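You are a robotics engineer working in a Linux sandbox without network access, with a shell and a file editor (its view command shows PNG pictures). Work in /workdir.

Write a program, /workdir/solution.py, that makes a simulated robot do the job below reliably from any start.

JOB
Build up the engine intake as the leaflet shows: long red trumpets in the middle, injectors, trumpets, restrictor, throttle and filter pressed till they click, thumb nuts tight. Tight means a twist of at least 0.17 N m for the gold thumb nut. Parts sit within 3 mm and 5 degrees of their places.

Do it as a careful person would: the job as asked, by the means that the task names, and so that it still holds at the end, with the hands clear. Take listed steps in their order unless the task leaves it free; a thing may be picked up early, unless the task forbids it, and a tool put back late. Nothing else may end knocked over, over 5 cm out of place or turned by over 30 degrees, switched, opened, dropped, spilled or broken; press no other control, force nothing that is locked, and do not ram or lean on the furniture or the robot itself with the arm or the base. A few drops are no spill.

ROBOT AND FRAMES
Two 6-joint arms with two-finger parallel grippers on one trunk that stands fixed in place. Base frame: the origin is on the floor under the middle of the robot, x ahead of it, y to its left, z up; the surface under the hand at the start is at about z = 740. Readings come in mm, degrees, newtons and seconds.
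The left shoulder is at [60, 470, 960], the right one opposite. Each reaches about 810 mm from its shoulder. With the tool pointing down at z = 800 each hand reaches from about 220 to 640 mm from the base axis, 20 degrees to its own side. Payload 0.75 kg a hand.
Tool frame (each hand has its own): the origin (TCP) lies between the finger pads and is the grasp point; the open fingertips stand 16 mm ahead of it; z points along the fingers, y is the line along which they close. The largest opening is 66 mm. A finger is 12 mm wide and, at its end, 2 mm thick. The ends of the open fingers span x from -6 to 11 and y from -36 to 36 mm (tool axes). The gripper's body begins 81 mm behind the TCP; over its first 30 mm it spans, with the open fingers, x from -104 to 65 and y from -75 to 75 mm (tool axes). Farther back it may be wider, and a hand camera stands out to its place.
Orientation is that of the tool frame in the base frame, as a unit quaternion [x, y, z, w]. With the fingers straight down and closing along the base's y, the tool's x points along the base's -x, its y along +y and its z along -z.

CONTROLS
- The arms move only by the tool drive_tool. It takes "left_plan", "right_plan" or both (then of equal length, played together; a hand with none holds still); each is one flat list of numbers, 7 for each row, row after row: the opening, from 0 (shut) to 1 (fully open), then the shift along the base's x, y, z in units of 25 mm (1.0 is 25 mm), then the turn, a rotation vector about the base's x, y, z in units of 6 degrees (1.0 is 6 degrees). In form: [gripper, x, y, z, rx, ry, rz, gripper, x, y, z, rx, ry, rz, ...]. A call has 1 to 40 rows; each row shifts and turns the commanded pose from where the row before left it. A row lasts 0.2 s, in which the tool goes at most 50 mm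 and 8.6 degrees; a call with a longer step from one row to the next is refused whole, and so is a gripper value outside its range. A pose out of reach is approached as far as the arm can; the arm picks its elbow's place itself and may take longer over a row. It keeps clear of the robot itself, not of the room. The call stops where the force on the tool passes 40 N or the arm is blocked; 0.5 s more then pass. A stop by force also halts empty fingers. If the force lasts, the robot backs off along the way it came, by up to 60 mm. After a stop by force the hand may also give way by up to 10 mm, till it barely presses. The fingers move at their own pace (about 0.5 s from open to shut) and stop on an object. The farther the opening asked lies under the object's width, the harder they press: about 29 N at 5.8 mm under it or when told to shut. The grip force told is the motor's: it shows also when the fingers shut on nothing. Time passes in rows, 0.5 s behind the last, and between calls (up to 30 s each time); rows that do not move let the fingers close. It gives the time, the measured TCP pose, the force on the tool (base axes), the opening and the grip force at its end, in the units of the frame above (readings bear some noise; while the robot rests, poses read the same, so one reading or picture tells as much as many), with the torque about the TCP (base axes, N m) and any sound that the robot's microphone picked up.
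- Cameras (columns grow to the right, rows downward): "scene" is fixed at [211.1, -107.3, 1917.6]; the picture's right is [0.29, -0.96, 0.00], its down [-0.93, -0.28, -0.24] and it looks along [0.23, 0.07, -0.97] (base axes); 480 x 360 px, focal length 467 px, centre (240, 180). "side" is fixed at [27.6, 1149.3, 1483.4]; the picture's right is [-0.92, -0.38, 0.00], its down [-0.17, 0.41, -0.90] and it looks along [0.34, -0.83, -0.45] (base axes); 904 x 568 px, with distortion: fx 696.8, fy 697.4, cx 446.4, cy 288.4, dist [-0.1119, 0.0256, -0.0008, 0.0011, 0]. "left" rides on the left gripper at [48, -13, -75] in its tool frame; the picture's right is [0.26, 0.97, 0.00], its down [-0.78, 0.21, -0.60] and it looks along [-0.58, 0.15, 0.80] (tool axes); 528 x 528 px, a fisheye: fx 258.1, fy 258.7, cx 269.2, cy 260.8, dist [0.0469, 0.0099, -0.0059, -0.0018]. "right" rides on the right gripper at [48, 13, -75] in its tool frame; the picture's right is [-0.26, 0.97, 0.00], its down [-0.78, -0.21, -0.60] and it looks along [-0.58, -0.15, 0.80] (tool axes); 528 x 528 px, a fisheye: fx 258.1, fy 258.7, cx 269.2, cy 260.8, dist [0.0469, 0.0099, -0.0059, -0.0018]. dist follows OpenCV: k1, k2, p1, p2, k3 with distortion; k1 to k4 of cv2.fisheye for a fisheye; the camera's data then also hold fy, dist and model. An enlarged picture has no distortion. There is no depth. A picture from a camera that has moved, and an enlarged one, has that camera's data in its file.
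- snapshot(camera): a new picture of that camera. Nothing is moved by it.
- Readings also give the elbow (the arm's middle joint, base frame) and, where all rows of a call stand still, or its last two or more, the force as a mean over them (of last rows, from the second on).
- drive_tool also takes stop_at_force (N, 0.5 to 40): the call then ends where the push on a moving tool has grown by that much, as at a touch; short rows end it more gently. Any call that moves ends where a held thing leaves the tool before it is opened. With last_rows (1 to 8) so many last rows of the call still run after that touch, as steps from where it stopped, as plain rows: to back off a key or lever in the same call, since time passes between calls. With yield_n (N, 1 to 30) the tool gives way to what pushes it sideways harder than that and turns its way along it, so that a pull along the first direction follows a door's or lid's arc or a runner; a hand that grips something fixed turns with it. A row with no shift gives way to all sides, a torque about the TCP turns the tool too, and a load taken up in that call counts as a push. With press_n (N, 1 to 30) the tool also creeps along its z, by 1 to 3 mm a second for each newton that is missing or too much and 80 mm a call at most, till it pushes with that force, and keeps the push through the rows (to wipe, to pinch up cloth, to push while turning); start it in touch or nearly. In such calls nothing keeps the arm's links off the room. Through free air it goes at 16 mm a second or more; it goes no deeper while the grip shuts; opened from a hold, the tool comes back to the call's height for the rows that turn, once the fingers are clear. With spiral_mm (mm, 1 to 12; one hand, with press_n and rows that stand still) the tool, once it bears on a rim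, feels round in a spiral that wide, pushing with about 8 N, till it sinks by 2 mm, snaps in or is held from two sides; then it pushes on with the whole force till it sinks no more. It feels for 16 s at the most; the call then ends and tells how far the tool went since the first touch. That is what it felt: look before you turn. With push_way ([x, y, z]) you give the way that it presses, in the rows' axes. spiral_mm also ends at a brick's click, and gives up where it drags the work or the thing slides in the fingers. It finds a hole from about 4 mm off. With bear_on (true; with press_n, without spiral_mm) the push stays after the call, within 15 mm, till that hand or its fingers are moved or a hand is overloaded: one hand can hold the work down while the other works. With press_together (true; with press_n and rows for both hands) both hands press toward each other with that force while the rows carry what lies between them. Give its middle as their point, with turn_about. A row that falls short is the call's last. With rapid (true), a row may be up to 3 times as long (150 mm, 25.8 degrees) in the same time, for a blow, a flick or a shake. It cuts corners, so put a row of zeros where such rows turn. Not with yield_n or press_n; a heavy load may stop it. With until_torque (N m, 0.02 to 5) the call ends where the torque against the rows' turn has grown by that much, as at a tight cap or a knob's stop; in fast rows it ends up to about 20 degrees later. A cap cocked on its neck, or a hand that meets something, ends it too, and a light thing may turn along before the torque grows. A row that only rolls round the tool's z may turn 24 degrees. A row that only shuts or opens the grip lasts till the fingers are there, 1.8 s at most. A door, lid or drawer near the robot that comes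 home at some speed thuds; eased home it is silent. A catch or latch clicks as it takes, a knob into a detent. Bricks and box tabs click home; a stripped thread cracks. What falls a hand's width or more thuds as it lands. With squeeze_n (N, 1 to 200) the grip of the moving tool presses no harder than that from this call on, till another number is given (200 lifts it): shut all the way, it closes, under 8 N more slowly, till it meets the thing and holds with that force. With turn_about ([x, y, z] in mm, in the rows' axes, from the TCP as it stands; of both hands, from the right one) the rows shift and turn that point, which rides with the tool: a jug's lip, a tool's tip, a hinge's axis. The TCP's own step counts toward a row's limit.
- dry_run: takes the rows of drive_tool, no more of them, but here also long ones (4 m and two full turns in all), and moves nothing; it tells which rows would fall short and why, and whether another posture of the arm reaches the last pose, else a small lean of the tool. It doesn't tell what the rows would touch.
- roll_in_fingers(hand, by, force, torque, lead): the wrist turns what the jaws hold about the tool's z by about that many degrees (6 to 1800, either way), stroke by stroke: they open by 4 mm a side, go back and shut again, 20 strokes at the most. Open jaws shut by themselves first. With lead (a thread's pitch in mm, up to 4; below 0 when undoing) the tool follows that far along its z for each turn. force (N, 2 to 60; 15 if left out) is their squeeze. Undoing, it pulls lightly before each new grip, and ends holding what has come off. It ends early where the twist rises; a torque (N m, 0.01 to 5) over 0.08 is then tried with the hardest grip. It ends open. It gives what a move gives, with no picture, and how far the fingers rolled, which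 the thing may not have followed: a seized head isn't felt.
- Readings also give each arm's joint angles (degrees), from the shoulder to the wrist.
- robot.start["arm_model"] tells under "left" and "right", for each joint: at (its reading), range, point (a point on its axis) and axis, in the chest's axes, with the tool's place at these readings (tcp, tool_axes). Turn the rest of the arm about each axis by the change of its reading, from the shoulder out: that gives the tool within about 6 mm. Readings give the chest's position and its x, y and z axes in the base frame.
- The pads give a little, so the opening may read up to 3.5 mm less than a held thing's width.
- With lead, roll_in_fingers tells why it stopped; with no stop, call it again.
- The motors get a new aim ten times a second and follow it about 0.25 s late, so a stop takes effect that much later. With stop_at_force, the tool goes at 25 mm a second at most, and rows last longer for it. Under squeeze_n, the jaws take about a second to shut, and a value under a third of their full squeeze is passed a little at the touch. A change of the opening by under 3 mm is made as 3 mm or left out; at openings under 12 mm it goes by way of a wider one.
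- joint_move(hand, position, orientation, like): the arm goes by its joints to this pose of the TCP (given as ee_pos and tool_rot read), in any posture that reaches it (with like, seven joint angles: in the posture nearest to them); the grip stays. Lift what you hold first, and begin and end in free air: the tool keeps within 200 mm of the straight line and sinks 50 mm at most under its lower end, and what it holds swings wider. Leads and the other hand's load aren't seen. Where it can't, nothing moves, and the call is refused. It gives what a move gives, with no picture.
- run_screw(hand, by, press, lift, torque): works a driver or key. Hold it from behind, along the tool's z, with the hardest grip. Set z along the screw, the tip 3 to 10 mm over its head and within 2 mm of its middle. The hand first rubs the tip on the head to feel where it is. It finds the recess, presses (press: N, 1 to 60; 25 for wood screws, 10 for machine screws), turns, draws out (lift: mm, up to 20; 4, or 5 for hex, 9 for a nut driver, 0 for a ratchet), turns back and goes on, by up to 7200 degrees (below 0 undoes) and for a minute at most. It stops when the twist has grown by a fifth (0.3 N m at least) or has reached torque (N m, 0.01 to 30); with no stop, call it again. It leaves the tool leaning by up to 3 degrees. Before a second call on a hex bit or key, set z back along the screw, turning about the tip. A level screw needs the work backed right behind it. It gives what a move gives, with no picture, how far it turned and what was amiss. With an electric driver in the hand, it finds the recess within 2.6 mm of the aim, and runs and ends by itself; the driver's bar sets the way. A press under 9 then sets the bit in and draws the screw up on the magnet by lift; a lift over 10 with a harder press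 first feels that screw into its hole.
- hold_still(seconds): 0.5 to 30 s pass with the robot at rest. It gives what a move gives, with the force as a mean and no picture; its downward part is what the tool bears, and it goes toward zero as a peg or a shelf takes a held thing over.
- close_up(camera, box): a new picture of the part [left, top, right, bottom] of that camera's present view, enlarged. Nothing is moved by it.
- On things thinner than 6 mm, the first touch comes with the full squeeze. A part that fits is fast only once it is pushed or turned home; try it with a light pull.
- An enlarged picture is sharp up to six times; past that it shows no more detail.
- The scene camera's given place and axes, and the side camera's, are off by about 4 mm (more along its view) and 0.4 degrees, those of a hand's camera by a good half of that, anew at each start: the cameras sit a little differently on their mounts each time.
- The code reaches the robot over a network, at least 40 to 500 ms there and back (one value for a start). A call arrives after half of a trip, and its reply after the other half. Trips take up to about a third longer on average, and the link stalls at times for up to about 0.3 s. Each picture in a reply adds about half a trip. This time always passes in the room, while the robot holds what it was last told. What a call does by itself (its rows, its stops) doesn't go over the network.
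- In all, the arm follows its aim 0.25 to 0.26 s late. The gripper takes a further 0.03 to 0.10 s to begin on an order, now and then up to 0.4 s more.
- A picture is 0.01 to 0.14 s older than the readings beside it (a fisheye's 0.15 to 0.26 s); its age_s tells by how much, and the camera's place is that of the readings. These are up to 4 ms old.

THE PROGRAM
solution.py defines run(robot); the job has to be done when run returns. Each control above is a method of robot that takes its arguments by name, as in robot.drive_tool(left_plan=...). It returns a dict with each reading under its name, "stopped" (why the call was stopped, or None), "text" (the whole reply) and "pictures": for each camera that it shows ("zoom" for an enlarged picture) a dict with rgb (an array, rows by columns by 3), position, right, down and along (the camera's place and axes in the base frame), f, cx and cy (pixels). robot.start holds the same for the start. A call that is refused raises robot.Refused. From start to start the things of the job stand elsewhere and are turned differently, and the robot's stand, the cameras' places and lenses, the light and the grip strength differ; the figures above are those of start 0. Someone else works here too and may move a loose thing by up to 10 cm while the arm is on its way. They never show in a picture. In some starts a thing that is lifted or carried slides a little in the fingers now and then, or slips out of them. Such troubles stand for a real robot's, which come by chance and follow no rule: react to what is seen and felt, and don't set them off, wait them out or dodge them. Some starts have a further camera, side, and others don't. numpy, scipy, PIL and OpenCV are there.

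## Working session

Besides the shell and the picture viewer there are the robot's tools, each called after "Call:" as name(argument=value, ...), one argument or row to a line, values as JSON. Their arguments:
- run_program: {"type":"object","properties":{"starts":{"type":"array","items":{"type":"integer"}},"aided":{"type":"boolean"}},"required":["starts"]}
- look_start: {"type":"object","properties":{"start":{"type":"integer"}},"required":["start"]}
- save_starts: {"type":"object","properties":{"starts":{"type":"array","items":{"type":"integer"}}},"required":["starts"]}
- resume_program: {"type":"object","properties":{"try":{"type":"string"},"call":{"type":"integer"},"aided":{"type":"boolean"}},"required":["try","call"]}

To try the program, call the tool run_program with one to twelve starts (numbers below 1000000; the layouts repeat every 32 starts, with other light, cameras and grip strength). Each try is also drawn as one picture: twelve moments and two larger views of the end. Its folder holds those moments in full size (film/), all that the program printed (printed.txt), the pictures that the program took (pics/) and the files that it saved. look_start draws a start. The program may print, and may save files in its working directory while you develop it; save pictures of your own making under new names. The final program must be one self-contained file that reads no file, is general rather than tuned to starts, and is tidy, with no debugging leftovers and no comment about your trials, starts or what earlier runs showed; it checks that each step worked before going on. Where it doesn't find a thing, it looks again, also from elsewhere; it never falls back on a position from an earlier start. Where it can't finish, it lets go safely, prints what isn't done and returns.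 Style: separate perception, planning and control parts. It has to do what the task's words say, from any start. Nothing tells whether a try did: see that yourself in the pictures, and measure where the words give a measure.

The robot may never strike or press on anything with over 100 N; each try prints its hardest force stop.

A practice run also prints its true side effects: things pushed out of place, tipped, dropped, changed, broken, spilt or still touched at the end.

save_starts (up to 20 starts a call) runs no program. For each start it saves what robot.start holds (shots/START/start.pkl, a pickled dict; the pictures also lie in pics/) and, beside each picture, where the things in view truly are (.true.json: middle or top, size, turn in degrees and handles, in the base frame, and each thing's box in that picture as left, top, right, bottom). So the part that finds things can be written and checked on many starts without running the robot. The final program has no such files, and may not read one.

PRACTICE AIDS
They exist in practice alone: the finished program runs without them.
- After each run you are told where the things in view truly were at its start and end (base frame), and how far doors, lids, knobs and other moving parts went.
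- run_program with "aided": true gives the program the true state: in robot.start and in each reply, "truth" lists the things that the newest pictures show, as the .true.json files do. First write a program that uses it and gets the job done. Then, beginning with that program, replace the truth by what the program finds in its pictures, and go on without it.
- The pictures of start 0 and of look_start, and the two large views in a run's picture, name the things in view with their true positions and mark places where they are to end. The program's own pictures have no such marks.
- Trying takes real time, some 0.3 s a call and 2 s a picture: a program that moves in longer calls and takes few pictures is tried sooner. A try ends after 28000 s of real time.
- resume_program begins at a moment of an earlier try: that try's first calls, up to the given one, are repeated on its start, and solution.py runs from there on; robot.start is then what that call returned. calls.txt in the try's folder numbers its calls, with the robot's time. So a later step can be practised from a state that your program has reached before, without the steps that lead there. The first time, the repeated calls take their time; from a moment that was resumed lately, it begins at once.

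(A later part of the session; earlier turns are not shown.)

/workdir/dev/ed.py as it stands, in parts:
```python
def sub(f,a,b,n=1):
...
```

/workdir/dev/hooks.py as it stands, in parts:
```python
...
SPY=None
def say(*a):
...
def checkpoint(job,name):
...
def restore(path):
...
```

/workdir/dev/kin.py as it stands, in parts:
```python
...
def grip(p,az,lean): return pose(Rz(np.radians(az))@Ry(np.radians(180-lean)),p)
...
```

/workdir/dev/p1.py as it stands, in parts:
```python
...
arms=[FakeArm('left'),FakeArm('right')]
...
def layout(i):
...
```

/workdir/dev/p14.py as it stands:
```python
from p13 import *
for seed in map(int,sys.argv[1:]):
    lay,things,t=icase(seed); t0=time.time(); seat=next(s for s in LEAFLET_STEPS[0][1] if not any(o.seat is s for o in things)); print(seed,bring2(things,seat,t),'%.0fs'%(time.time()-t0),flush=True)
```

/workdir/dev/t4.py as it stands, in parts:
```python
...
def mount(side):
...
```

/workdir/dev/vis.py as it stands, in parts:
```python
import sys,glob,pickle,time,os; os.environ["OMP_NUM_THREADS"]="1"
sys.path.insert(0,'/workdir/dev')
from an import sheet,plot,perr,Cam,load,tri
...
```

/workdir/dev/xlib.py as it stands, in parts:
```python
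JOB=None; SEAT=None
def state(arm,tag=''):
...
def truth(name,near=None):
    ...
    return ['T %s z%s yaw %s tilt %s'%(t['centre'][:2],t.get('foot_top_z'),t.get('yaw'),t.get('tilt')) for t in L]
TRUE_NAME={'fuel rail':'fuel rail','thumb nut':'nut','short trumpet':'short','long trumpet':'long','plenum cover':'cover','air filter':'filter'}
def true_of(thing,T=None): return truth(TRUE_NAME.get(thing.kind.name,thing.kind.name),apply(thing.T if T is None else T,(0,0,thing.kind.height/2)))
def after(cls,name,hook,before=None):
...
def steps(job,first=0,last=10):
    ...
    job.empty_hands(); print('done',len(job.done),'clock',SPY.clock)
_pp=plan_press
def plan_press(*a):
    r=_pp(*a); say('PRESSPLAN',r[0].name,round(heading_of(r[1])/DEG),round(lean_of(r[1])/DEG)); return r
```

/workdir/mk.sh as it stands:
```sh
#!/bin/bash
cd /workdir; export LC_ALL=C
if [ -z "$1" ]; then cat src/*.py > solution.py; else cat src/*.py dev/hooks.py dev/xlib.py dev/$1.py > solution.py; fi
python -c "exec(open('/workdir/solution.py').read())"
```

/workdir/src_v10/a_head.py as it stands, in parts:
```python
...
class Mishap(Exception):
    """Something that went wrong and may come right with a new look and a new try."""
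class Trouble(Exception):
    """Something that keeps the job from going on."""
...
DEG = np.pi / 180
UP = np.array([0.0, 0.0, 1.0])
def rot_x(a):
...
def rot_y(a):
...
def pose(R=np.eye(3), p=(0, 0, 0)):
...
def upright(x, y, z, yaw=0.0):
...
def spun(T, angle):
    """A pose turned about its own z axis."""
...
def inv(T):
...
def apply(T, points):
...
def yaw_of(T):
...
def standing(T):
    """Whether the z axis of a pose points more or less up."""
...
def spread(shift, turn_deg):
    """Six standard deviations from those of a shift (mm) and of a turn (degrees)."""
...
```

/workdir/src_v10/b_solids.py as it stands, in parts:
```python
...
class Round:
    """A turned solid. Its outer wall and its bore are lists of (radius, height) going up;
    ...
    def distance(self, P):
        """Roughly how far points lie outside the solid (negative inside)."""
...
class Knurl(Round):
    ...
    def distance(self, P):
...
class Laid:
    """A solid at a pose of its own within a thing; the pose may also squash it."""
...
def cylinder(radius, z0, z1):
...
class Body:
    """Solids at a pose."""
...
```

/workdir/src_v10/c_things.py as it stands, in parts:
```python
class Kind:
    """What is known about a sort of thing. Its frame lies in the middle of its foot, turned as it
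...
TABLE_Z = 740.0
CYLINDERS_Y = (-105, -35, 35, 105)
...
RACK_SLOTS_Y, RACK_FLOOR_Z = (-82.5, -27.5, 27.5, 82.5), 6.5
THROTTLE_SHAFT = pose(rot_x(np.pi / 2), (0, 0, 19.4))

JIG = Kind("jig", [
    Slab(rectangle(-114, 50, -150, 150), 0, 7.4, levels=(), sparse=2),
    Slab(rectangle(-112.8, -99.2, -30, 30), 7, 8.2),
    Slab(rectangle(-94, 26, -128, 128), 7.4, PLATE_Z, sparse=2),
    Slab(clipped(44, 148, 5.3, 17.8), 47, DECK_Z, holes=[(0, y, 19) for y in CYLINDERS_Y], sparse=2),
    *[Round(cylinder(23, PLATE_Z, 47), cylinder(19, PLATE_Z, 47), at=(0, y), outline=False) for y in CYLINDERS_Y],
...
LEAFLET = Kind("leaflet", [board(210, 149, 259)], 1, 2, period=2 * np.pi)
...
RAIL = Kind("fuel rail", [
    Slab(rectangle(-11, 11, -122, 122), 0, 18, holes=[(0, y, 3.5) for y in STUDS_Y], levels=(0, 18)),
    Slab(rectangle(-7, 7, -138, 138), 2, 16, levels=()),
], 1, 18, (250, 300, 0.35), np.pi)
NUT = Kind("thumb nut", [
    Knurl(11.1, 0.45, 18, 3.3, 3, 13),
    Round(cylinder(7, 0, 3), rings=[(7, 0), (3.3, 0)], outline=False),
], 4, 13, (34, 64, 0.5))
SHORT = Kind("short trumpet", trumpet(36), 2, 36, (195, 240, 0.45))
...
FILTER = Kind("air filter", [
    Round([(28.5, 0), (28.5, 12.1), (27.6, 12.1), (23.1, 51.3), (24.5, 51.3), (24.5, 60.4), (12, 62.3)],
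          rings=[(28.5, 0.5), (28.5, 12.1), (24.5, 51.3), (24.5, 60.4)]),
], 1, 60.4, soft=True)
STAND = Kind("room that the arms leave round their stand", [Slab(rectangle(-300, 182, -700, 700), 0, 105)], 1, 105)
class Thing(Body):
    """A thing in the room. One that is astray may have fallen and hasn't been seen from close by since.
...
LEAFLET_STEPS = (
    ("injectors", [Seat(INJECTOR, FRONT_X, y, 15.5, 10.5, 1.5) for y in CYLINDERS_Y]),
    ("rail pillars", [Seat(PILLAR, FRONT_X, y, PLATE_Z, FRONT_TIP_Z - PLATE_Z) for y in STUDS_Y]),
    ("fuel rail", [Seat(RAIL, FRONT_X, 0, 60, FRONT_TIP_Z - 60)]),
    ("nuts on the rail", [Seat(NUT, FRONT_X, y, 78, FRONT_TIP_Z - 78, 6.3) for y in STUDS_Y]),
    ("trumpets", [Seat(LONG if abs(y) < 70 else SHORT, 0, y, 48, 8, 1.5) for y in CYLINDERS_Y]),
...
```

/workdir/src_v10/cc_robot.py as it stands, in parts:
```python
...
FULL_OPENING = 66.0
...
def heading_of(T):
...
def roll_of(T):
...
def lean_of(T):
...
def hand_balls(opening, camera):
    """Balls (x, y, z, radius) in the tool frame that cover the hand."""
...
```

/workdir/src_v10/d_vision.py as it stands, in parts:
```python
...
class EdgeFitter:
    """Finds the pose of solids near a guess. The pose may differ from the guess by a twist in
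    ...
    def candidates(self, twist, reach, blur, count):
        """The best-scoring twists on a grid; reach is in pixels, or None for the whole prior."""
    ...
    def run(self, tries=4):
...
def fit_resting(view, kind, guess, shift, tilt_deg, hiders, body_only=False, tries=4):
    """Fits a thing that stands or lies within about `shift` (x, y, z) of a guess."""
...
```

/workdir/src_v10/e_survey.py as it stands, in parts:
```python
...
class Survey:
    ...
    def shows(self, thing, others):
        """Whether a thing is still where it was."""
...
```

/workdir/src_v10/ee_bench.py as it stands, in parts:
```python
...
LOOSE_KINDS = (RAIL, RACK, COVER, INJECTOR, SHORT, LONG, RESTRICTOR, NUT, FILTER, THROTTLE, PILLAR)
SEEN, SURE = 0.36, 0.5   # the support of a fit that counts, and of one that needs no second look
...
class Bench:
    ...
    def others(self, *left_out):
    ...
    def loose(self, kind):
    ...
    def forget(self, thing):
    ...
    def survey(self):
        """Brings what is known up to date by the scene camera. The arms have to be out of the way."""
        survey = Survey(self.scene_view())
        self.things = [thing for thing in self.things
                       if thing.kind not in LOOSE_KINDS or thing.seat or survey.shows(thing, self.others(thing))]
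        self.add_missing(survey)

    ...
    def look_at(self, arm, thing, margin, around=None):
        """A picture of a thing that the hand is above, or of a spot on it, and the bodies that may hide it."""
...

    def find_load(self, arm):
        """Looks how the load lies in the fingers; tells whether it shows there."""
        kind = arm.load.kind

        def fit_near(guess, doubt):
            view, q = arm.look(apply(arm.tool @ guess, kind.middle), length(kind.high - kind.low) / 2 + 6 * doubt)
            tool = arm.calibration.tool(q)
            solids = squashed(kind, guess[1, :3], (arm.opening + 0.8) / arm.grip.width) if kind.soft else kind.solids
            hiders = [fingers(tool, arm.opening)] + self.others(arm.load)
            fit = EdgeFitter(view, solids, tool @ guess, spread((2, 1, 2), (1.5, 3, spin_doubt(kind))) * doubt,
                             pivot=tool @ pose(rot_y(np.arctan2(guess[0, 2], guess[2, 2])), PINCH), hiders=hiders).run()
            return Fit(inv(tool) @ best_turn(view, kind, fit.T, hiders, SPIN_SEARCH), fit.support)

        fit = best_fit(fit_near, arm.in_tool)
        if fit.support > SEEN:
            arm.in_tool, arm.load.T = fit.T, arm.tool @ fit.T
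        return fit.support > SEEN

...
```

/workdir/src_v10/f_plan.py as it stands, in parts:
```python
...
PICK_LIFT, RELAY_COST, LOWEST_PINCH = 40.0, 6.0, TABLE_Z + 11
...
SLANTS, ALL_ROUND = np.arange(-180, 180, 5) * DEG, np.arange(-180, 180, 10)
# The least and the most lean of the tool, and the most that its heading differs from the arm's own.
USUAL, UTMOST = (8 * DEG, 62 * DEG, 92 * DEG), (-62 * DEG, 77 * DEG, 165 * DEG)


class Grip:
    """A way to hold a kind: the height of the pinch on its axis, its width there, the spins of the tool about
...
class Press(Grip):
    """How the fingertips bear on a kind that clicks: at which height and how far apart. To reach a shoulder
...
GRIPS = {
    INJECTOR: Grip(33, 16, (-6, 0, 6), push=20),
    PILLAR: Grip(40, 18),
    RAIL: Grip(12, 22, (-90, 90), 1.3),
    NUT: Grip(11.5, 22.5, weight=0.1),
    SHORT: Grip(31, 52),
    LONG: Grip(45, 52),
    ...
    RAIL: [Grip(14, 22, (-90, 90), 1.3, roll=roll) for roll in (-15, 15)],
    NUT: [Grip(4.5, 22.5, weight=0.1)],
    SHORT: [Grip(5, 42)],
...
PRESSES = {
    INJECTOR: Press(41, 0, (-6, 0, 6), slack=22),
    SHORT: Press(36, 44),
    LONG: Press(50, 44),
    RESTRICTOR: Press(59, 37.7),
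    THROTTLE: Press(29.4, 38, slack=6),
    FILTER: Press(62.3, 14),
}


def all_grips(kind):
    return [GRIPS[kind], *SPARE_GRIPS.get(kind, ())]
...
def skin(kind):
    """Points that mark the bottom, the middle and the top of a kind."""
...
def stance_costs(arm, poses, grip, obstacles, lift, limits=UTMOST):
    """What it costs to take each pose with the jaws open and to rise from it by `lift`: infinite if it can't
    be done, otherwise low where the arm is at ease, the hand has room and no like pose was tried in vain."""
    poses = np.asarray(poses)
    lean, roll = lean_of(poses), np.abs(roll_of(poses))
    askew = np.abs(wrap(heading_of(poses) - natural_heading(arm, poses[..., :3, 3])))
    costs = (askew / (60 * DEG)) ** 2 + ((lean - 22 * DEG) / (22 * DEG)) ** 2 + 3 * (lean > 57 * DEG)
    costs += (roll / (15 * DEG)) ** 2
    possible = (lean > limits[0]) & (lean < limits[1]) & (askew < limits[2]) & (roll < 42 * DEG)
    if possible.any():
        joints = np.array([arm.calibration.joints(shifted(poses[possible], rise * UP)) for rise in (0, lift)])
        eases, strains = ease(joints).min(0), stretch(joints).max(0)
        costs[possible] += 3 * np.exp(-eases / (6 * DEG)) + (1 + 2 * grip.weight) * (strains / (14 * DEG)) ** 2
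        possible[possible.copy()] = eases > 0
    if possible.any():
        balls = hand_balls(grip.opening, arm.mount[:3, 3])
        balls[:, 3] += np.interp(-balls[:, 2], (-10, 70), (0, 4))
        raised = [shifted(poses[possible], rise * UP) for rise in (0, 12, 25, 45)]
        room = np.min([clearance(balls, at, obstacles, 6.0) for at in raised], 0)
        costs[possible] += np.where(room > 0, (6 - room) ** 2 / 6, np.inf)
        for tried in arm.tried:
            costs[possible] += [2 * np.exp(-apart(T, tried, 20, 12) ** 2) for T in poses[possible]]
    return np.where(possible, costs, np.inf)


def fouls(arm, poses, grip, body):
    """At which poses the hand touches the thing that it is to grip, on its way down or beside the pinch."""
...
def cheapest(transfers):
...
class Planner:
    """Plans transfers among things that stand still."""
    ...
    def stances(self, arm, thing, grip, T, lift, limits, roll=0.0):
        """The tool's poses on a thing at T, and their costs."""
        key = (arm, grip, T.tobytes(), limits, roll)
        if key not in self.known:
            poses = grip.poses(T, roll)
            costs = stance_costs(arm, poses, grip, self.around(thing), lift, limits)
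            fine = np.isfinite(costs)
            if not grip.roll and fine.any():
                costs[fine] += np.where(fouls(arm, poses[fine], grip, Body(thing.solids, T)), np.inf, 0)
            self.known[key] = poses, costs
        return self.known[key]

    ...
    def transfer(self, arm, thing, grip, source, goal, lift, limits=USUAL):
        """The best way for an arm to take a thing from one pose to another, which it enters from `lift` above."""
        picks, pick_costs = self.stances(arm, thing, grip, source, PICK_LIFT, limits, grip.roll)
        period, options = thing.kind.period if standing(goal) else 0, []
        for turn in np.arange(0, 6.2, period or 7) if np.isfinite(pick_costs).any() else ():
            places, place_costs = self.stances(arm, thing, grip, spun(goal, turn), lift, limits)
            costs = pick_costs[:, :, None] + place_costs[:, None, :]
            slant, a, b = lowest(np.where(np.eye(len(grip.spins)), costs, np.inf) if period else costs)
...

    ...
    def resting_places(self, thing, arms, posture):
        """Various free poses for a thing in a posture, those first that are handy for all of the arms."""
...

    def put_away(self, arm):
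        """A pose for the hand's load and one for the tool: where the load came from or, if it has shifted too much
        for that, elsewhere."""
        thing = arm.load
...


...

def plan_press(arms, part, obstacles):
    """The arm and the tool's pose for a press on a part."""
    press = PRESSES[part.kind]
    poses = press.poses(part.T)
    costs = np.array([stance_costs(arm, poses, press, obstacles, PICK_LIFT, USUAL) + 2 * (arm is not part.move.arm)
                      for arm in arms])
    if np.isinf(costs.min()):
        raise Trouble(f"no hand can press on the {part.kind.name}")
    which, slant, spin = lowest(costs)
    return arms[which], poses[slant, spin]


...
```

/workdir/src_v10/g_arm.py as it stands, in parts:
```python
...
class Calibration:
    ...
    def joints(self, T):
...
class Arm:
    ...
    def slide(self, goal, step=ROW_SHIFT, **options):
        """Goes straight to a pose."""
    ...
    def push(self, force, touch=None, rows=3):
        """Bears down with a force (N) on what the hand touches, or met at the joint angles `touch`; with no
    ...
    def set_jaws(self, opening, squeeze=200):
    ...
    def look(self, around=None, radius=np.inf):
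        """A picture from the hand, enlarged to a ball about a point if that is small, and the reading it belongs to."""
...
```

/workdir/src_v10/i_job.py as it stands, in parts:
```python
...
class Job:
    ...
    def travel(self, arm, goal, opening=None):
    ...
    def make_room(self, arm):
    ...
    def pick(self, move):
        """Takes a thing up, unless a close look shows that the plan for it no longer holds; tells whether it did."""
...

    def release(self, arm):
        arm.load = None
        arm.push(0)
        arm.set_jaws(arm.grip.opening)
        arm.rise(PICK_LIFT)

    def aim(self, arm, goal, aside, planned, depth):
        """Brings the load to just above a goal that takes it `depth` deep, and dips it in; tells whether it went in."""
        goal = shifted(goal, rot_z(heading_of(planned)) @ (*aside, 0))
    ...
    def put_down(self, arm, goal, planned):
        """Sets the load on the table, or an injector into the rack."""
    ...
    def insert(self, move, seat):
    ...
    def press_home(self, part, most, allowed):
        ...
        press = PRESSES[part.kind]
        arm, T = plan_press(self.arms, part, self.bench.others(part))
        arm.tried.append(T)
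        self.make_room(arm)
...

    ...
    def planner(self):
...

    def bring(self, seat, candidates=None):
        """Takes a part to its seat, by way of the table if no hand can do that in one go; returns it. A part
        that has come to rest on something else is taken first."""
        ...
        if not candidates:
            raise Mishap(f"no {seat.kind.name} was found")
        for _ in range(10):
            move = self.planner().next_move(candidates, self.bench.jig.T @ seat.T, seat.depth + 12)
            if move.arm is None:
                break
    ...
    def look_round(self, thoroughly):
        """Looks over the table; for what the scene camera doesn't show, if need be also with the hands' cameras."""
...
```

View /workdir/tmp/a.png

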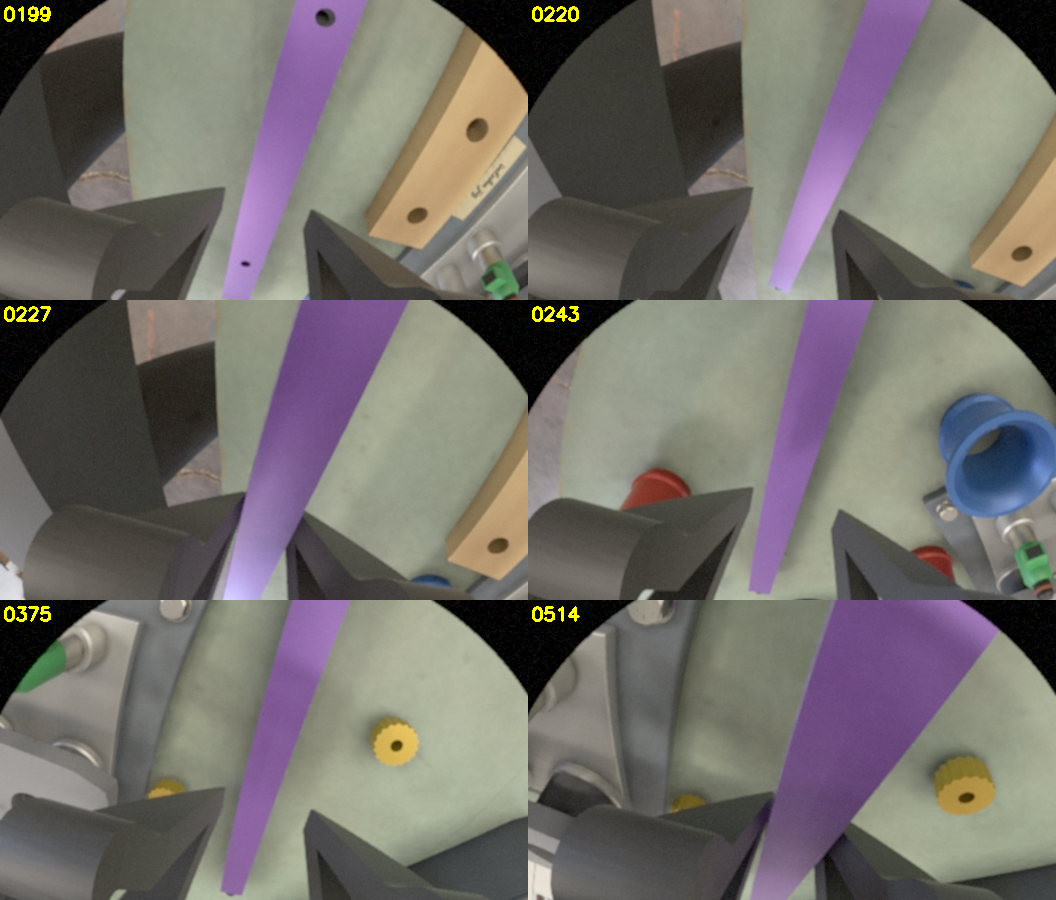

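```bash
cd /workdir; cat dev/ed.py; cat > tmp/e.py <<'E'
import sys; sys.path.insert(0,'/workdir/dev')
from ed import *
sub('c_things','''], 1, 18, (250, 300, 0.35), np.pi)
''','''], 1, 18, (250, 300, 0.35), np.pi)
RAIL_CUPS = [Round(cylinder(5.3, 0, 8), rings=[(5.3, 0)], at=(0, y), outline=False) for y in CYLINDERS_Y]
TOPPLED_RAIL = Kind("toppled fuel rail", [Laid(solid, RAIL_ON_ITS_SIDE) for solid in RAIL.solids], 0, 22,
                    period=2 * np.pi)
''')
sub('c_things','''THROTTLE_SHAFT = pose(rot_x(np.pi / 2), (0, 0, 19.4))
''','''THROTTLE_SHAFT = pose(rot_x(np.pi / 2), (0, 0, 19.4))
RAIL_ON_ITS_SIDE = pose(rot_y(np.pi / 2), (-9, 0, 11))
''')
sub('ee_bench','''        self.things = [thing for thing in self.things
                       if thing.kind not in LOOSE_KINDS or thing.seat or survey.shows(thing, self.others(thing))]
''','''        self.things = [thing for thing in self.things if thing.kind in (JIG, LEAFLET, STAND) or thing.seat
                       or thing.kind in LOOSE_KINDS and survey.shows(thing, self.others(thing))]
''')
sub('ee_bench','''    def find_load(self, arm):
''','''    def find_toppled(self, arm, rail):
        """Looks from aside whether the rail lies on its side, and if so, returns it as a toppled thing. Its
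        underside is known by the cups."""
        view, hiders = self.look_at(arm, rail, 12)
        flat, toppled = (fit_resting(view, kind, rail.T, (4, 4, 2), 0.3, hiders) for kind in (RAIL, TOPPLED_RAIL))
        if toppled.support < max(flat.support, SEEN):
            return None
        T = spun(toppled.T, np.pi * (apply(inv(toppled.T), view.T[:3, 3])[0] > 0))
        cups = EdgeFitter(view, RAIL_CUPS, T @ RAIL_ON_ITS_SIDE, spread(0.7, 0), hiders=hiders).run(1)
        self.things = self.others(rail) + [Thing(TOPPLED_RAIL, spun(T, np.pi * (cups.support < SEEN)))]
        return self.things[-1]

    def find_load(self, arm):
''')
sub('f_plan','''# The least and the most lean of the tool, and the most that its heading differs from the arm's own.
USUAL, UTMOST = (8 * DEG, 62 * DEG, 92 * DEG), (-62 * DEG, 77 * DEG, 165 * DEG)
''','''# The least and the most lean of the tool, the most that its heading differs from the arm's own, and the most roll.
USUAL, UTMOST, TIPPING = map(tuple, np.array([(8, 62, 92, 42), (-62, 77, 165, 42), (-30, 62, 165, 60)]) * DEG)
# The toppled rail on its edge, tilted past its balance toward its underside.
TIPPED = pose(rot_y(-52 * DEG)) @ pose(p=(9, 0, 0))
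''')
sub('f_plan','''(askew < limits[2]) & (roll < 42 * DEG)''','''(askew < limits[2]) & (roll < limits[3])''')
sub('f_plan','''    RAIL: Grip(12, 22, (-90, 90), 1.3),
''','''    RAIL: Grip(12, 22, (-90, 90), 1.3),
    TOPPLED_RAIL: Grip(19, 18, (-90, 90), 1.3, slack=9),
''')
sub('f_plan','''    FILTER: Press(62.3, 14),
}
''','''    FILTER: Press(62.3, 14),
}
# Where a hand hovers across the rail, so that its camera sees the top and one side.
LOOK_ACROSS = Grip(60, 54, (-30, 0, 30, 150, 180, 210))
''')
sub('f_plan','''        period, options = thing.kind.period if standing(goal) else 0, []
''','''        period, options = thing.kind.period if standing(goal) or thing.kind.lying is None else 0, []
''')
sub('f_plan','''    def put_away(self, arm):
''','''    def tipping_move(self, thing):
        """The best transfer that leaves the toppled rail where it falls back onto its underside."""
        return cheapest(self.transfer(arm, thing, GRIPS[thing.kind], thing.T, T, PICK_LIFT, TIPPING)
                        for arm in self.arms for T in self.resting_places(thing, (arm,), TIPPED))

    def put_away(self, arm):
''')
sub('f_plan','''def plan_press(arms, part, obstacles):
    """The arm and the tool's pose for a press on a part."""
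    press = PRESSES[part.kind]
    poses = press.poses(part.T)
    costs = np.array([stance_costs(arm, poses, press, obstacles, PICK_LIFT, USUAL) + 2 * (arm is not part.move.arm)
                      for arm in arms])
    if np.isinf(costs.min()):
        raise Trouble(f"no hand can press on the {part.kind.name}")
''','''def plan_stance(arms, part, grip, obstacles):
    """The arm and the tool's pose for a press on a part or a look at it. The arm that brought it is preferred."""
    poses, bringer = grip.poses(part.T), part.move and part.move.arm
    costs = np.array([stance_costs(arm, poses, grip, obstacles, PICK_LIFT, USUAL) + 2 * (arm is not bringer)
                      for arm in arms])
    if np.isinf(costs.min()):
        raise Trouble(f"no hand can get at the {part.kind.name}")
''')
sub('i_job','''        arm, T = plan_press(self.arms, part, self.bench.others(part))
''','''        arm, T = plan_stance(self.arms, part, press, self.bench.others(part))
''')
sub('i_job','''    def release(self, arm):
        arm.load = None
        arm.push(0)
        arm.set_jaws(arm.grip.opening)
''','''    def release(self, arm):
        """Lets go and rises; a finger that is under a tipped rail is first drawn out."""
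        arm.load = None
        arm.push(0)
        arm.set_jaws(arm.grip.opening)
        if abs(roll_of(arm.tool)) > 45 * DEG:
            arm.slide(arm.tool @ pose(p=-25 * UP), 5)
''')
sub('i_job','''    def bring(self, seat, candidates=None):
''','''    def check_rail(self, rail):
        """Looks at a rail that may have fallen. One that lies on its side is tipped back and has to be found anew."""
        arm, T = plan_stance(self.arms, rail, LOOK_ACROSS, self.bench.others(rail))
        self.make_room(arm)
        self.travel(arm, T, FULL_OPENING)
        toppled = self.bench.find_toppled(arm, rail)
        if toppled:
            move = self.planner().tipping_move(toppled)
            if move.arm and self.pick(move):
                self.put_down(move.arm, move.goal, move.place)
            raise Mishap("the fuel rail has toppled")

    def bring(self, seat, candidates=None):
''')
sub('i_job','''            raise Mishap(f"no {seat.kind.name} was found")
''','''            raise Mishap(f"no {seat.kind.name} was found")
        if seat.kind is RAIL and candidates[0].astray:
            self.check_rail(candidates[0])
''')
E
python tmp/e.py; sed -i 's/_pp=plan_press/_pp=plan_stance/; s/^def plan_press(/def plan_stance(/' dev/xlib.py; grep -n "plan_press" dev/*.py src/*; cat dev/p1.py | head -40
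```

```text
def sub(f,a,b,n=1):
    s=open('/workdir/src/'+f).read(); assert s.count(a)>=1,(f,a); open('/workdir/src/'+f,'w').write(s.replace(a,b) if n==0 else s.replace(a,b,n))
def block(f,start,end,new):
    s=open('/workdir/src/'+f).read(); i=s.index(start); j=s.index(end,i) if end else len(s); open('/workdir/src/'+f,'w').write(s[:i]+new+s[j:])
dev/p8.py:42:                if seat.kind in PRESSES: plan_press(arms,part,rest)
src/f_plan.py:374:def plan_press(arms, part, obstacles):
src/i_job.py:199:        arm, T = plan_press(self.arms, part, self.bench.others(part))
from fl import *
class FakeArm:
    def __init__(s,name):
        s.name=name; s.tried=[]; sd=1 if name=='left' else -1; s.shoulder=np.array([60,470.*sd,960]); s.mount=pose(p=(48,-13*sd,-75)); s.calibration=Calibration(s.shoulder,s.mount)
arms=[FakeArm('left'),FakeArm('right')]
table=Slab(rectangle(230,1000,-700,700),-1000,3000)
def layout(i):
    things=[Thing(KINDS[n.replace(' ','_')],T) for n,T in pickle.load(open(f'/workdir/tmp/lay{i}.pkl','rb'))]
    rack=next(t for t in things if t.kind is RACK)
    things+=[Thing(INJECTOR,rack.T@pose(p=(0,y,RACK_FLOOR_Z))) for y in RACK_SLOTS_Y]+[Thing(STAND,upright(0,0,TABLE_Z))]
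    return things
def bring(things,seat,cands=None):
    jig=things[0]; o=''
    for k in range(5):
        m=Planner(arms,things,table).next_move(cands or [t for t in things if t.kind is seat.kind and t.seat is None],jig.T@seat.T,seat.depth+12)
        if m.arm is None: return o+' FAIL'
        m.thing.T=m.goal; l0,l1=round(lean_of(m.pick)/DEG),round(lean_of(m.place)/DEG)
        o+=' %s%s%d%s/%.0f%s'%(m.arm.name[0].upper(),'' if m.grip is GRIPS[seat.kind] else '*',l0,'' if abs(l0-l1)<2 else ':%d'%l1,m.cost,'' if m.final else '>')
        if m.final: m.thing.seat=seat; return o
    return o+' LOOP'
if __name__=='__main__':
  for i in map(int,sys.argv[1:]):
    things=layout(i); jig=things[0]; out=[]; t0=time.time()
    for name,seats in LEAFLET_STEPS:
        loose=[t for t in things if t.kind in [s.kind for s in seats] and t.seat is None]; my=np.mean([t.T[1,3] for t in loose])
        out.append(name[:4]+':'+''.join(bring(things,seat) for seat in sorted(seats,key=lambda s:-abs((jig.T@s.T)[1,3]-my))))
    print(i,jig.T[:2,3].round(),' | '.join(out),'%.0fs'%(time.time()-t0))Traceback (most recent call last):
  File "/workdir/tmp/e.py", line 3, in <module>
    sub('c_things','''], 1, 18, (250, 300, 0.35), np.pi)
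    ~~~^^^^^^^^^^^^^^^^^^^^^^^^^^^^^^^^^^^^^^^^^^^^^^^^^
    ''','''], 1, 18, (250, 300, 0.35), np.pi)
    ^^^^^^^^^^^^^^^^^^^^^^^^^^^^^^^^^^^^^^^^^
    ...<2 lines>...
                        period=2 * np.pi)
                        ^^^^^^^^^^^^^^^^^
    ''')
    ^^^^
  File "/workdir/dev/ed.py", line 2, in sub
    s=open('/workdir/src/'+f).read(); assert s.count(a)>=1,(f,a); open('/workdir/src/'+f,'w').write(s.replace(a,b) if n==0 else s.replace(a,b,n))
      ~~~~^^^^^^^^^^^^^^^^^^^
FileNotFoundError: [Errno 2] No such file or directory: '/workdir/src/c_things'
```

```bash
cd /workdir; sed -i -E "s/^sub\('([a-z_]+)',/sub('\1.py',/" tmp/e.py; python tmp/e.py && ./mk.sh && cat > dev/p13.py <<'E'
from p1 import *
for seed in range(int(sys.argv[1]),int(sys.argv[2])):
    rng=np.random.default_rng(seed); lay=rng.integers(16); things=layout(lay); jig=things[0]
    for n,ss in LEAFLET_STEPS[:2]:
        for s in ss:
            t=next(t for t in things if t.kind is s.kind and t.seat is None); t.seat=s; t.T=jig.T@s.T
    rail=next(t for t in things if t.kind is RAIL); things.remove(rail)
    for _ in range(500):
        t=Thing(TOPPLED_RAIL,upright(*(rail.T[:2,3]+rng.normal(0,35,2)),TABLE_Z,yaw_of(rail.T)+rng.normal(0,.2)+np.pi*rng.integers(2)))
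        S=apply(t.T,skin(t.kind))
        if S[:,0].min()>232 and min(o.distance(S,5.).min() for o in things if o.kind is not STAND)>0: break
    t0=time.time()
    try: a,T=plan_stance(arms,t,LOOK_ACROSS,things); look='%s h%.0f l%.0f'%(a.name[0],heading_of(T)/DEG,lean_of(T)/DEG)
    except Trouble: look='NOLOOK'
    m=Planner(arms,things+[t],table).tipping_move(t)
    print(seed,lay,t.T[:2,3].round(),round(yaw_of(t.T)/DEG),look,*((m.arm.name[0],'%.1f'%m.cost,m.goal[:3,3].round(),'h%.0f l%.0f r%.0f'%(heading_of(m.place)/DEG,lean_of(m.place)/DEG,roll_of(m.place)/DEG),(m.arm.calibration.joints(m.place)/DEG).round()) if m.arm else ('FAIL',)),'%.0fs'%(time.time()-t0),flush=True)
E
cd dev; timeout 500 python p13.py 0 16
```

```text
0 13 [284.  94.] -177 r h33 l25 FAIL 2s
1 7 [333.  78.] -10 l h-40 l15 FAIL 2s
2 13 [299.  52.] 13 r h43 l20 FAIL 2s
3 12 [268. -57.] -4 l h-34 l20 FAIL 2s
4 11 [286. -79.] 10 r h40 l15 FAIL 2s
5 10 [307.   7.] 1 r h31 l20 FAIL 3s
6 7 [356. 115.] -3 l h-33 l15 FAIL 2s
7 15 [320. -52.] 176 l h-34 l25 FAIL 3s
8 11 [289. -53.] 6 r h36 l15 FAIL 2s
9 6 [324. -21.] -179 r h31 l20 FAIL 3s
10 12 [332. -99.] -174 r h36 l15 FAIL 2s
11 2 [273.   1.] -174 r h36 l20 FAIL 3s
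12 9 [335. -18.] 9 r h39 l20 FAIL 3s
13 14 [299. 128.] -6 l h-36 l15 FAIL 2s
14 2 [271.  63.] 0 l h-30 l15 FAIL 3s
15 14 [344.  58.] 159 l h-51 l15 FAIL 2s
```

```bash
cd /workdir/dev; cat > ../tmp/q.py <<'E'
from p1 import *
arm=arms[0]
for tilt in (46,48,50,52,54):
  for h in (15,17,19):
    g=Grip(h,18,(-90,90),1.3,slack=9); T=upright(400,300,TABLE_Z)@pose(rot_y(-tilt*DEG))@pose(p=(9,0,0))
    P=g.poses(T); balls=hand_balls(g.opening,arm.mount[:3,3]); balls[:,3]+=np.interp(-balls[:,2],(-10,70),(0,4))
    out=[]
    for s in (0,1):
      for lean in (-10,0,10,20):
        k=np.argmin(abs(SLANTS-lean*DEG)); Q=P[k,s]; z=apply(Q,balls[:,:3])[:,2]-balls[:,3]-TABLE_Z; out.append('%.1f(%d)'%(z.min(),balls[z.argmin(),2]))
    F=fouls(arm,P[30:42].reshape(-1,4,4),g,Body(TOPPLED_RAIL.solids,T))
    print(tilt,h,*out,F.astype(int).sum())
E
PYTHONPATH=. python ../tmp/q.py
```

```text
Traceback (most recent call last):
  File "/workdir/dev/../tmp/q.py", line 1, in <module>
    from p1 import *
  File "/workdir/dev/p1.py", line 1, in <module>
    from fl import *
  File "/workdir/dev/fl.py", line 1, in <module>
    from vis import *
  File "/workdir/dev/vis.py", line 3, in <module>
    from an import sheet,plot,perr,Cam,load,tri
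  File "/workdir/dev/an.py", line 2, in <module>
    from cam import *
  File "/workdir/dev/cam.py", line 1, in <module>
    import numpy as np, cv2, json, pickle
ModuleNotFoundError: No module named 'cv2'
```

```bash
cd /workdir/dev; cp ../tmp/q.py p14.py; python p14.py
```

```text
46 15 1.0(15) 1.6(15) 1.0(15) 0.6(15) 1.0(15) 1.6(15) 1.0(15) 0.6(15) 24
46 17 2.4(15) 3.0(15) 2.4(15) 2.0(15) 2.4(15) 3.0(15) 2.4(15) 2.0(15) 24
46 19 3.8(15) 4.4(15) 3.8(15) 3.4(15) 3.8(15) 4.4(15) 3.8(15) 3.4(15) 24
48 15 0.7(15) 1.2(15) 0.7(15) 0.3(15) 0.7(15) 1.2(15) 0.7(15) 0.3(15) 24
48 17 2.0(15) 2.5(15) 2.0(15) 1.6(15) 2.0(15) 2.5(15) 2.0(15) 1.6(15) 24
48 19 3.3(15) 3.9(15) 3.3(15) 3.0(15) 3.3(15) 3.9(15) 3.3(15) 3.0(15) 24
50 15 0.3(15) 0.8(15) 0.3(15) -0.1(15) 0.3(15) 0.8(15) 0.3(15) -0.1(15) 24
50 17 1.6(15) 2.1(15) 1.6(15) 1.2(15) 1.6(15) 2.1(15) 1.6(15) 1.2(15) 24
50 19 2.9(15) 3.4(15) 2.9(15) 2.5(15) 2.9(15) 3.4(15) 2.9(15) 2.5(15) 24
52 15 -0.1(15) 0.4(15) -0.1(15) -0.4(15) -0.1(15) 0.4(15) -0.1(15) -0.4(15) 24
52 17 1.1(15) 1.6(15) 1.1(15) 0.8(15) 1.1(15) 1.6(15) 1.1(15) 0.8(15) 24
52 19 2.4(15) 2.8(15) 2.4(15) 2.0(15) 2.4(15) 2.8(15) 2.4(15) 2.0(15) 24
54 15 -0.6(-87) -0.0(15) -0.5(15) -3.3(-87) -0.6(-87) -0.0(15) -0.5(15) -3.3(-87) 24
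54 17 0.6(-87) 1.2(15) 0.7(15) -2.1(-87) 0.6(-87) 1.2(15) 0.7(15) -2.1(-87) 24
54 19 1.8(-87) 2.3(15) 1.9(15) -1.0(-87) 1.8(-87) 2.3(15) 1.9(15) -1.0(-87) 24
```

```bash
cd /workdir; cat > tmp/e.py <<'E'
import sys; sys.path.insert(0,'/workdir/dev')
from ed import *
sub('f_plan.py','(-30, 62, 165, 60)','(-30, 36, 165, 60)')
sub('f_plan.py','if not grip.roll and fine.any():','if not grip.roll and limits is not TIPPING and fine.any():')
E
python tmp/e.py; cd dev; timeout 500 python p13.py 0 24
```

```text
0 13 [284.  94.] -177 r h33 l25 r 13.8 [ 466. -386.  747.] h45 l20 r52 [-10.  53.  83.  45.  83. -67.] 2s
1 7 [333.  78.] -10 l h-40 l15 r 17.3 [ 384. -326.  747.] h135 l20 r-52 [ -6.  33. 139.  99.  53. 114.] 2s
2 13 [299.  52.] 13 r h43 l20 r 15.3 [ 534. -394.  747.] h45 l5 r-52 [ 30.  40. 110. -87.  47.  56.] 2s
3 12 [268. -57.] -4 l h-34 l20 r 15.1 [386. -90. 747.] h90 l5 r-52 [ 68.  41. 109. -91.  44.  55.] 2s
4 11 [286. -79.] 10 r h40 l15 r 18.5 [ 530. -354.  747.] h0 l20 r52 [ -8.  43. 106.  83.  52. -66.] 2s
5 10 [307.   7.] 1 r h31 l20 r 16.6 [ 406. -394.  747.] h-45 l10 r-52 [ 27.  54.  78. -24.  96.  75.] 2s
6 7 [356. 115.] -3 l h-33 l15 r 22.7 [ 384. -326.  747.] h135 l25 r-52 [ -7.  35. 136.  91.  55. 120.] 2s
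7 15 [320. -52.] 176 l h-34 l25 l 13.2 [470. 384. 747.] h-0 l20 r-52 [ 14.  39. 119. -84.  54.  77.] 2s
8 11 [289. -53.] 6 r h36 l15 r 18.6 [ 254. -240.  747.] h-90 l15 r-52 [ 37.  49.  89.  15.  93. 114.] 2s
9 6 [324. -21.] -179 r h31 l20 r 13.2 [ 470. -354.  747.] h0 l15 r52 [ -9.  39. 116.  80.  54. -70.] 2s
10 12 [332. -99.] -174 r h36 l15 r 13.8 [ 410. -324.  747.] h0 l20 r52 [ -5.  34. 134. 101.  51. -90.] 2s
11 2 [273.   1.] -174 r h36 l20 l 14.1 [284. 300. 747.] h-90 l15 r-52 [-16.  44. 103. -28.  82.  83.] 2s
12 9 [335. -18.] 9 r h39 l20 r 16.5 [ 410. -276.  747.] h-0 l5 r-52 [ 48.  54.  78. -36.  89.  60.] 2s
13 14 [299. 128.] -6 l h-36 l15 l 13.9 [444. 364. 747.] h-45 l10 r52 [-42.  35. 127.  92.  50. -75.] 2s
14 2 [271.  63.] 0 l h-30 l15 l 13.4 [534. 274. 747.] h-45 l15 r52 [-42.  45. 101.  83.  49. -57.] 2s
15 14 [344.  58.] 159 l h-51 l15 l 13.9 [410. 324. 747.] h-0 l15 r-52 [  6.  35. 130. -91.  52.  82.] 2s
16 8 [292.  48.] -176 r h34 l20 r 13.1 [ 530. -384.  747.] h0 l20 r52 [-12.  44. 104.  79.  54. -65.] 2s
17 11 [280. -98.] 10 r h40 l15 r 18.5 [ 530. -354.  747.] h0 l20 r52 [ -8.  43. 106.  83.  52. -66.] 2s
18 14 [317. 122.] 170 l h-40 l15 l 13.8 [410. 324. 747.] h-0 l15 r-52 [  6.  35. 130. -91.  52.  82.] 2s
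19 9 [321. -95.] 8 r h38 l15 r 15.1 [ 410. -276.  747.] h-0 l5 r-52 [ 48.  54.  78. -36.  89.  60.] 2s
20 14 [331.  91.] 159 l h-51 l15 l 14.0 [410. 324. 747.] h-0 l15 r-52 [  6.  35. 130. -91.  52.  82.] 2s
21 4 [ 288. -144.] 172 r h22 l15 r 14.3 [ 284. -150.  747.] h90 l10 r52 [ 35.  53.  80.  36.  88. -65.] 2s
22 12 [ 315. -117.] -4 r h26 l15 r 14.2 [386. -90. 747.] h90 l10 r-52 [  67.   40.  113. -102.   41.   63.] 2s
23 0 [310. -80.] 160 l h-50 l25 r 13.7 [ 254. -180.  747.] h90 l15 r52 [ 33.  46.  97.  40.  80. -73.] 2s
```

```bash
cd /workdir; cat > dev/x31.py <<'E'
def main(robot):
    global JOB,SEAT
    job=JOB=restore('/workdir/runs/042_start16/cp_rail_pillars.pkl'); SPY.n=218; b=job.bench
    b.forget(b.loose(RAIL)[0]); job.look_round(False); checkpoint(job,'toppled')
    after(Job,'release',lambda r,s,arm: say('released',*truth('fuel rail')))
    after(Arm,'set_jaws',lambda r,arm,*a,**k: (state(arm,'jaws roll %.1f'%(roll_of(arm.tool)/DEG)),arm.look(),say(*truth('fuel rail'))))
    steps(job,2,3)
E
./mk.sh x31; sed -n 216,219p runs/042_start16/calls.txt
```

```text
216 361.9 s close_up
217 362.1 s close_up
218 362.4 s close_up
219 381.4 s drive_tool
```

Call:
resume_program(
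  try="042_start16",
  call=218,
  aided=true,
)

```text
start 16: the program ran to its end; ended at 536 s after 85 calls; force stops 0; side effects: none; picture: runs/044_start16/film.png
truly, at the start (base frame, mm): rail pillar middle [584.0, 296.0, 763.0], turned -123.0 degrees; rail pillar middle [648.0, 321.0, 763.0], turned -77.0 degrees; fuel rail middle [283.0, 77.0, 749.0], turned -89.0 degrees; plenum cover middle [519.0, 493.0, 778.0], turned -19.0 degrees; fuel injector middle [352.0, 244.0, 773.0], turned -87.0 degrees; fuel injector middle [355.0, 189.0, 773.0], turned -87.0 degrees; fuel injector middle [358.0, 134.0, 773.0], turned -87.0 degrees; fuel injector middle [361.0, 79.0, 773.0], turned -87.0 degrees; gold thumb nut middle [281.0, 324.0, 746.0], turned -51.0 degrees; gold thumb nut middle [254.0, 277.0, 746.0], turned -64.0 degrees; short intake trumpet middle [351.0, 9.0, 758.0], turned -91.0 degrees; long intake trumpet middle [282.0, -149.0, 765.0], turned -123.0 degrees; long intake trumpet middle [452.0, -59.0, 765.0], turned -123.0 degrees; short intake trumpet middle [348.0, -255.0, 758.0], turned -115.0 degrees; gold thumb nut middle [503.0, 280.0, 746.0], turned -63.0 degrees; gold thumb nut middle [405.0, 368.0, 746.0], turned -62.0 degrees
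truly, at the end (base frame, mm): rail pillar middle [427.0, 44.0, 777.0], turned -174.0 degrees; rail pillar middle [427.0, 185.0, 777.0], turned -137.0 degrees; fuel rail middle [254.0, 87.0, 751.0], turned -100.0 degrees; plenum cover middle [519.0, 493.0, 778.0], turned -19.0 degrees; fuel injector middle [423.0, 10.0, 782.0], turned -92.0 degrees; fuel injector middle [423.0, 220.0, 782.0], turned -91.0 degrees; fuel injector middle [423.0, 80.0, 782.0], turned -91.0 degrees; fuel injector middle [423.0, 150.0, 782.0], turned -90.0 degrees; gold thumb nut middle [281.0, 324.0, 746.0], turned -51.0 degrees; gold thumb nut middle [254.0, 277.0, 746.0], turned -64.0 degrees; short intake trumpet middle [366.0, 8.0, 758.0], turned -91.0 degrees; long intake trumpet middle [282.0, -149.0, 765.0], turned -123.0 degrees; long intake trumpet middle [452.0, -59.0, 765.0], turned -123.0 degrees; short intake trumpet middle [348.0, -255.0, 758.0], turned -115.0 degrees; gold thumb nut middle [503.0, 280.0, 746.0], turned -63.0 degrees; gold thumb nut middle [405.0, 368.0, 746.0], turned -62.0 degrees
230 MISHAP the fuel rail has toppled
242 MISHAP the fuel rail has toppled
254 MISHAP the fuel rail has toppled
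266 MISHAP the fuel rail has toppled
278 MISHAP the fuel rail has toppled
290 MISHAP the fuel rail has toppled
302 MISHAP the fuel rail has toppled
TROUBLE the fuel rail has toppled
done 2 clock 536.1
real 179s
```

```bash
cd /workdir; sed "s/{.*}//; s/array//g; s/  */ /g" runs/044_start16/log.txt | cut -c1-170 | head -22; python dev/sh.py 3 0.85 'runs/044_start16/fits/0230*.jpg'
```

```text
 227 0.0 SURVEY [('fuel rail', ([251., 94., 749.]), ([-0., 0., 1.])), ('plenum cover', ([517., 498., 778.]), ([0., 0., 1.])), ('short trumpet', ([364., 16., 758.]), ([-0.
 228 375.7 CHECKPOINT toppled
 228 375.7 ===== fuel rail [-78. 0. 60.]
 228 375.7 PRESSPLAN left -40 10
 230 382.1 fit fuel_rail sup 0.34 n 309 [-1.91 -3.23 0.97 -0.04 0. -0.09] 0.5s
 230 382.1 fit fuel_rail sup 0.91 n 287 [-1.48 -0.69 0.49 -0.04 -0.08 -0.08] 0.4s
 230 382.1 fit mix sup 0.09 n 54 [-0.03 0.03 0.11 0. -0. 0. ] 0.1s
 230 382.1 MISHAP the fuel rail has toppled
 240 392.0 SURVEY [('plenum cover', ([517., 498., 778.]), ([0., 0., 1.])), ('short trumpet', ([364., 16., 758.]), ([-0., -0., 1.])), ('fuel rail', ([251., 94., 749.]), ([
 240 392.0 ===== fuel rail [-78. 0. 60.]
 240 392.0 PRESSPLAN left -40 10
 242 406.0 fit fuel_rail sup 0.60 n 309 [-5.58 1.19 -6.06 0.06 0.08 -0.15] 0.5s
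 242 406.0 fit fuel_rail sup 0.93 n 289 [-1.67 -0.84 0.52 -0.06 -0.08 -0.11] 0.5s
 242 406.0 fit mix sup 0.07 n 54 [-0.05 0.04 0.13 0. -0. 0. ] 0.1s
 242 406.0 MISHAP the fuel rail has toppled
 252 416.0 SURVEY [('plenum cover', ([517., 498., 778.]), ([0., 0., 1.])), ('short trumpet', ([364., 16., 758.]), ([-0., -0., 1.])), ('fuel rail', ([251., 94., 749.]), ([
 252 416.0 ===== fuel rail [-78. 0. 60.]
 252 416.0 PRESSPLAN left -40 10
 254 430.2 fit fuel_rail sup 0.35 n 303 [-1.62 -2.97 1.12 -0.03 0. -0.05] 0.5s
 254 430.2 fit fuel_rail sup 0.93 n 282 [-1.4 -0.97 0.43 -0.04 -0.11 -0.04] 0.4s
 254 430.2 fit mix sup 0.09 n 51 [-0.07 -0.05 0.21 0. -0. 0. ] 0.1s
 254 430.2 MISHAP the fuel rail has toppled
3 (449, 1347, 3)
```

View /workdir/tmp/a.png

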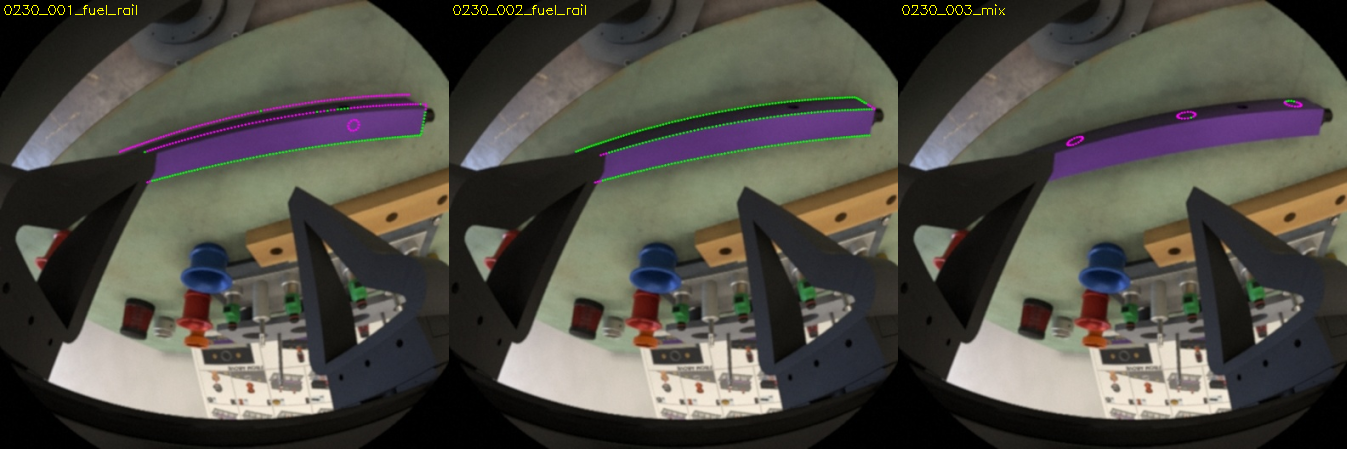

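```bash
cd /workdir; cat > tmp/e.py <<'E'
import sys; sys.path.insert(0,'/workdir/dev')
from ed import *
sub('f_plan.py','''    NUT: [Grip(4.5,''','''    TOPPLED_RAIL: [Grip(19, 18, (-90, 90), 1.3, slack=9, roll=roll) for roll in (-15, 15)],
    NUT: [Grip(4.5,''')
sub('f_plan.py','''        return cheapest(self.transfer(arm, thing, GRIPS[thing.kind], thing.T, T, PICK_LIFT, TIPPING)
                        for arm in self.arms for T in self.resting_places(thing, (arm,), TIPPED))
''','''        return cheapest(self.transfer(arm, thing, grip, thing.T, T, PICK_LIFT, TIPPING)
                        for arm, grip in itertools.product(self.arms, all_grips(thing.kind))
                        for T in self.resting_places(thing, (arm,), TIPPED))
''')
E
grep -q "TOPPLED_RAIL: \[" src/f_plan.py || python tmp/e.py
cat >> dev/xlib.py <<'E'
if hasattr(Planner,'tipping_move'): after(Planner,'tipping_move',lambda m,s,*a: say('TIPPLAN','%.1f'%m.cost,*((m.arm.name,'pick h%.0f l%.0f r%.0f place h%.0f r%.0f'%tuple(np.array([heading_of(m.pick),lean_of(m.pick),roll_of(m.pick),heading_of(m.place),roll_of(m.place)])/DEG),m.goal[:3,3].round()) if m.arm else ())))
E
sed -i "s/'long trumpet':'long',/'long trumpet':'long','toppled fuel rail':'fuel rail',/" dev/xlib.py
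./mk.sh x31; grep -n "TOPPLED_RAIL" src/*.py | cut -c1-120
```

```text
src/c_things.py:78:TOPPLED_RAIL = Kind("toppled fuel rail", [Laid(solid, RAIL_ON_ITS_SIDE) for solid in RAIL.solids], 0,
src/ee_bench.py:121:        flat, toppled = (fit_resting(view, kind, rail.T, (4, 4, 2), 0.3, hiders) for kind in (RAIL, 
src/ee_bench.py:126:        self.things = self.others(rail) + [Thing(TOPPLED_RAIL, spun(T, np.pi * (cups.support < SEEN)
src/f_plan.py:51:    TOPPLED_RAIL: Grip(19, 18, (-90, 90), 1.3, slack=9),
src/f_plan.py:65:    TOPPLED_RAIL: [Grip(19, 18, (-90, 90), 1.3, slack=9, roll=roll) for roll in (-15, 15)],
```

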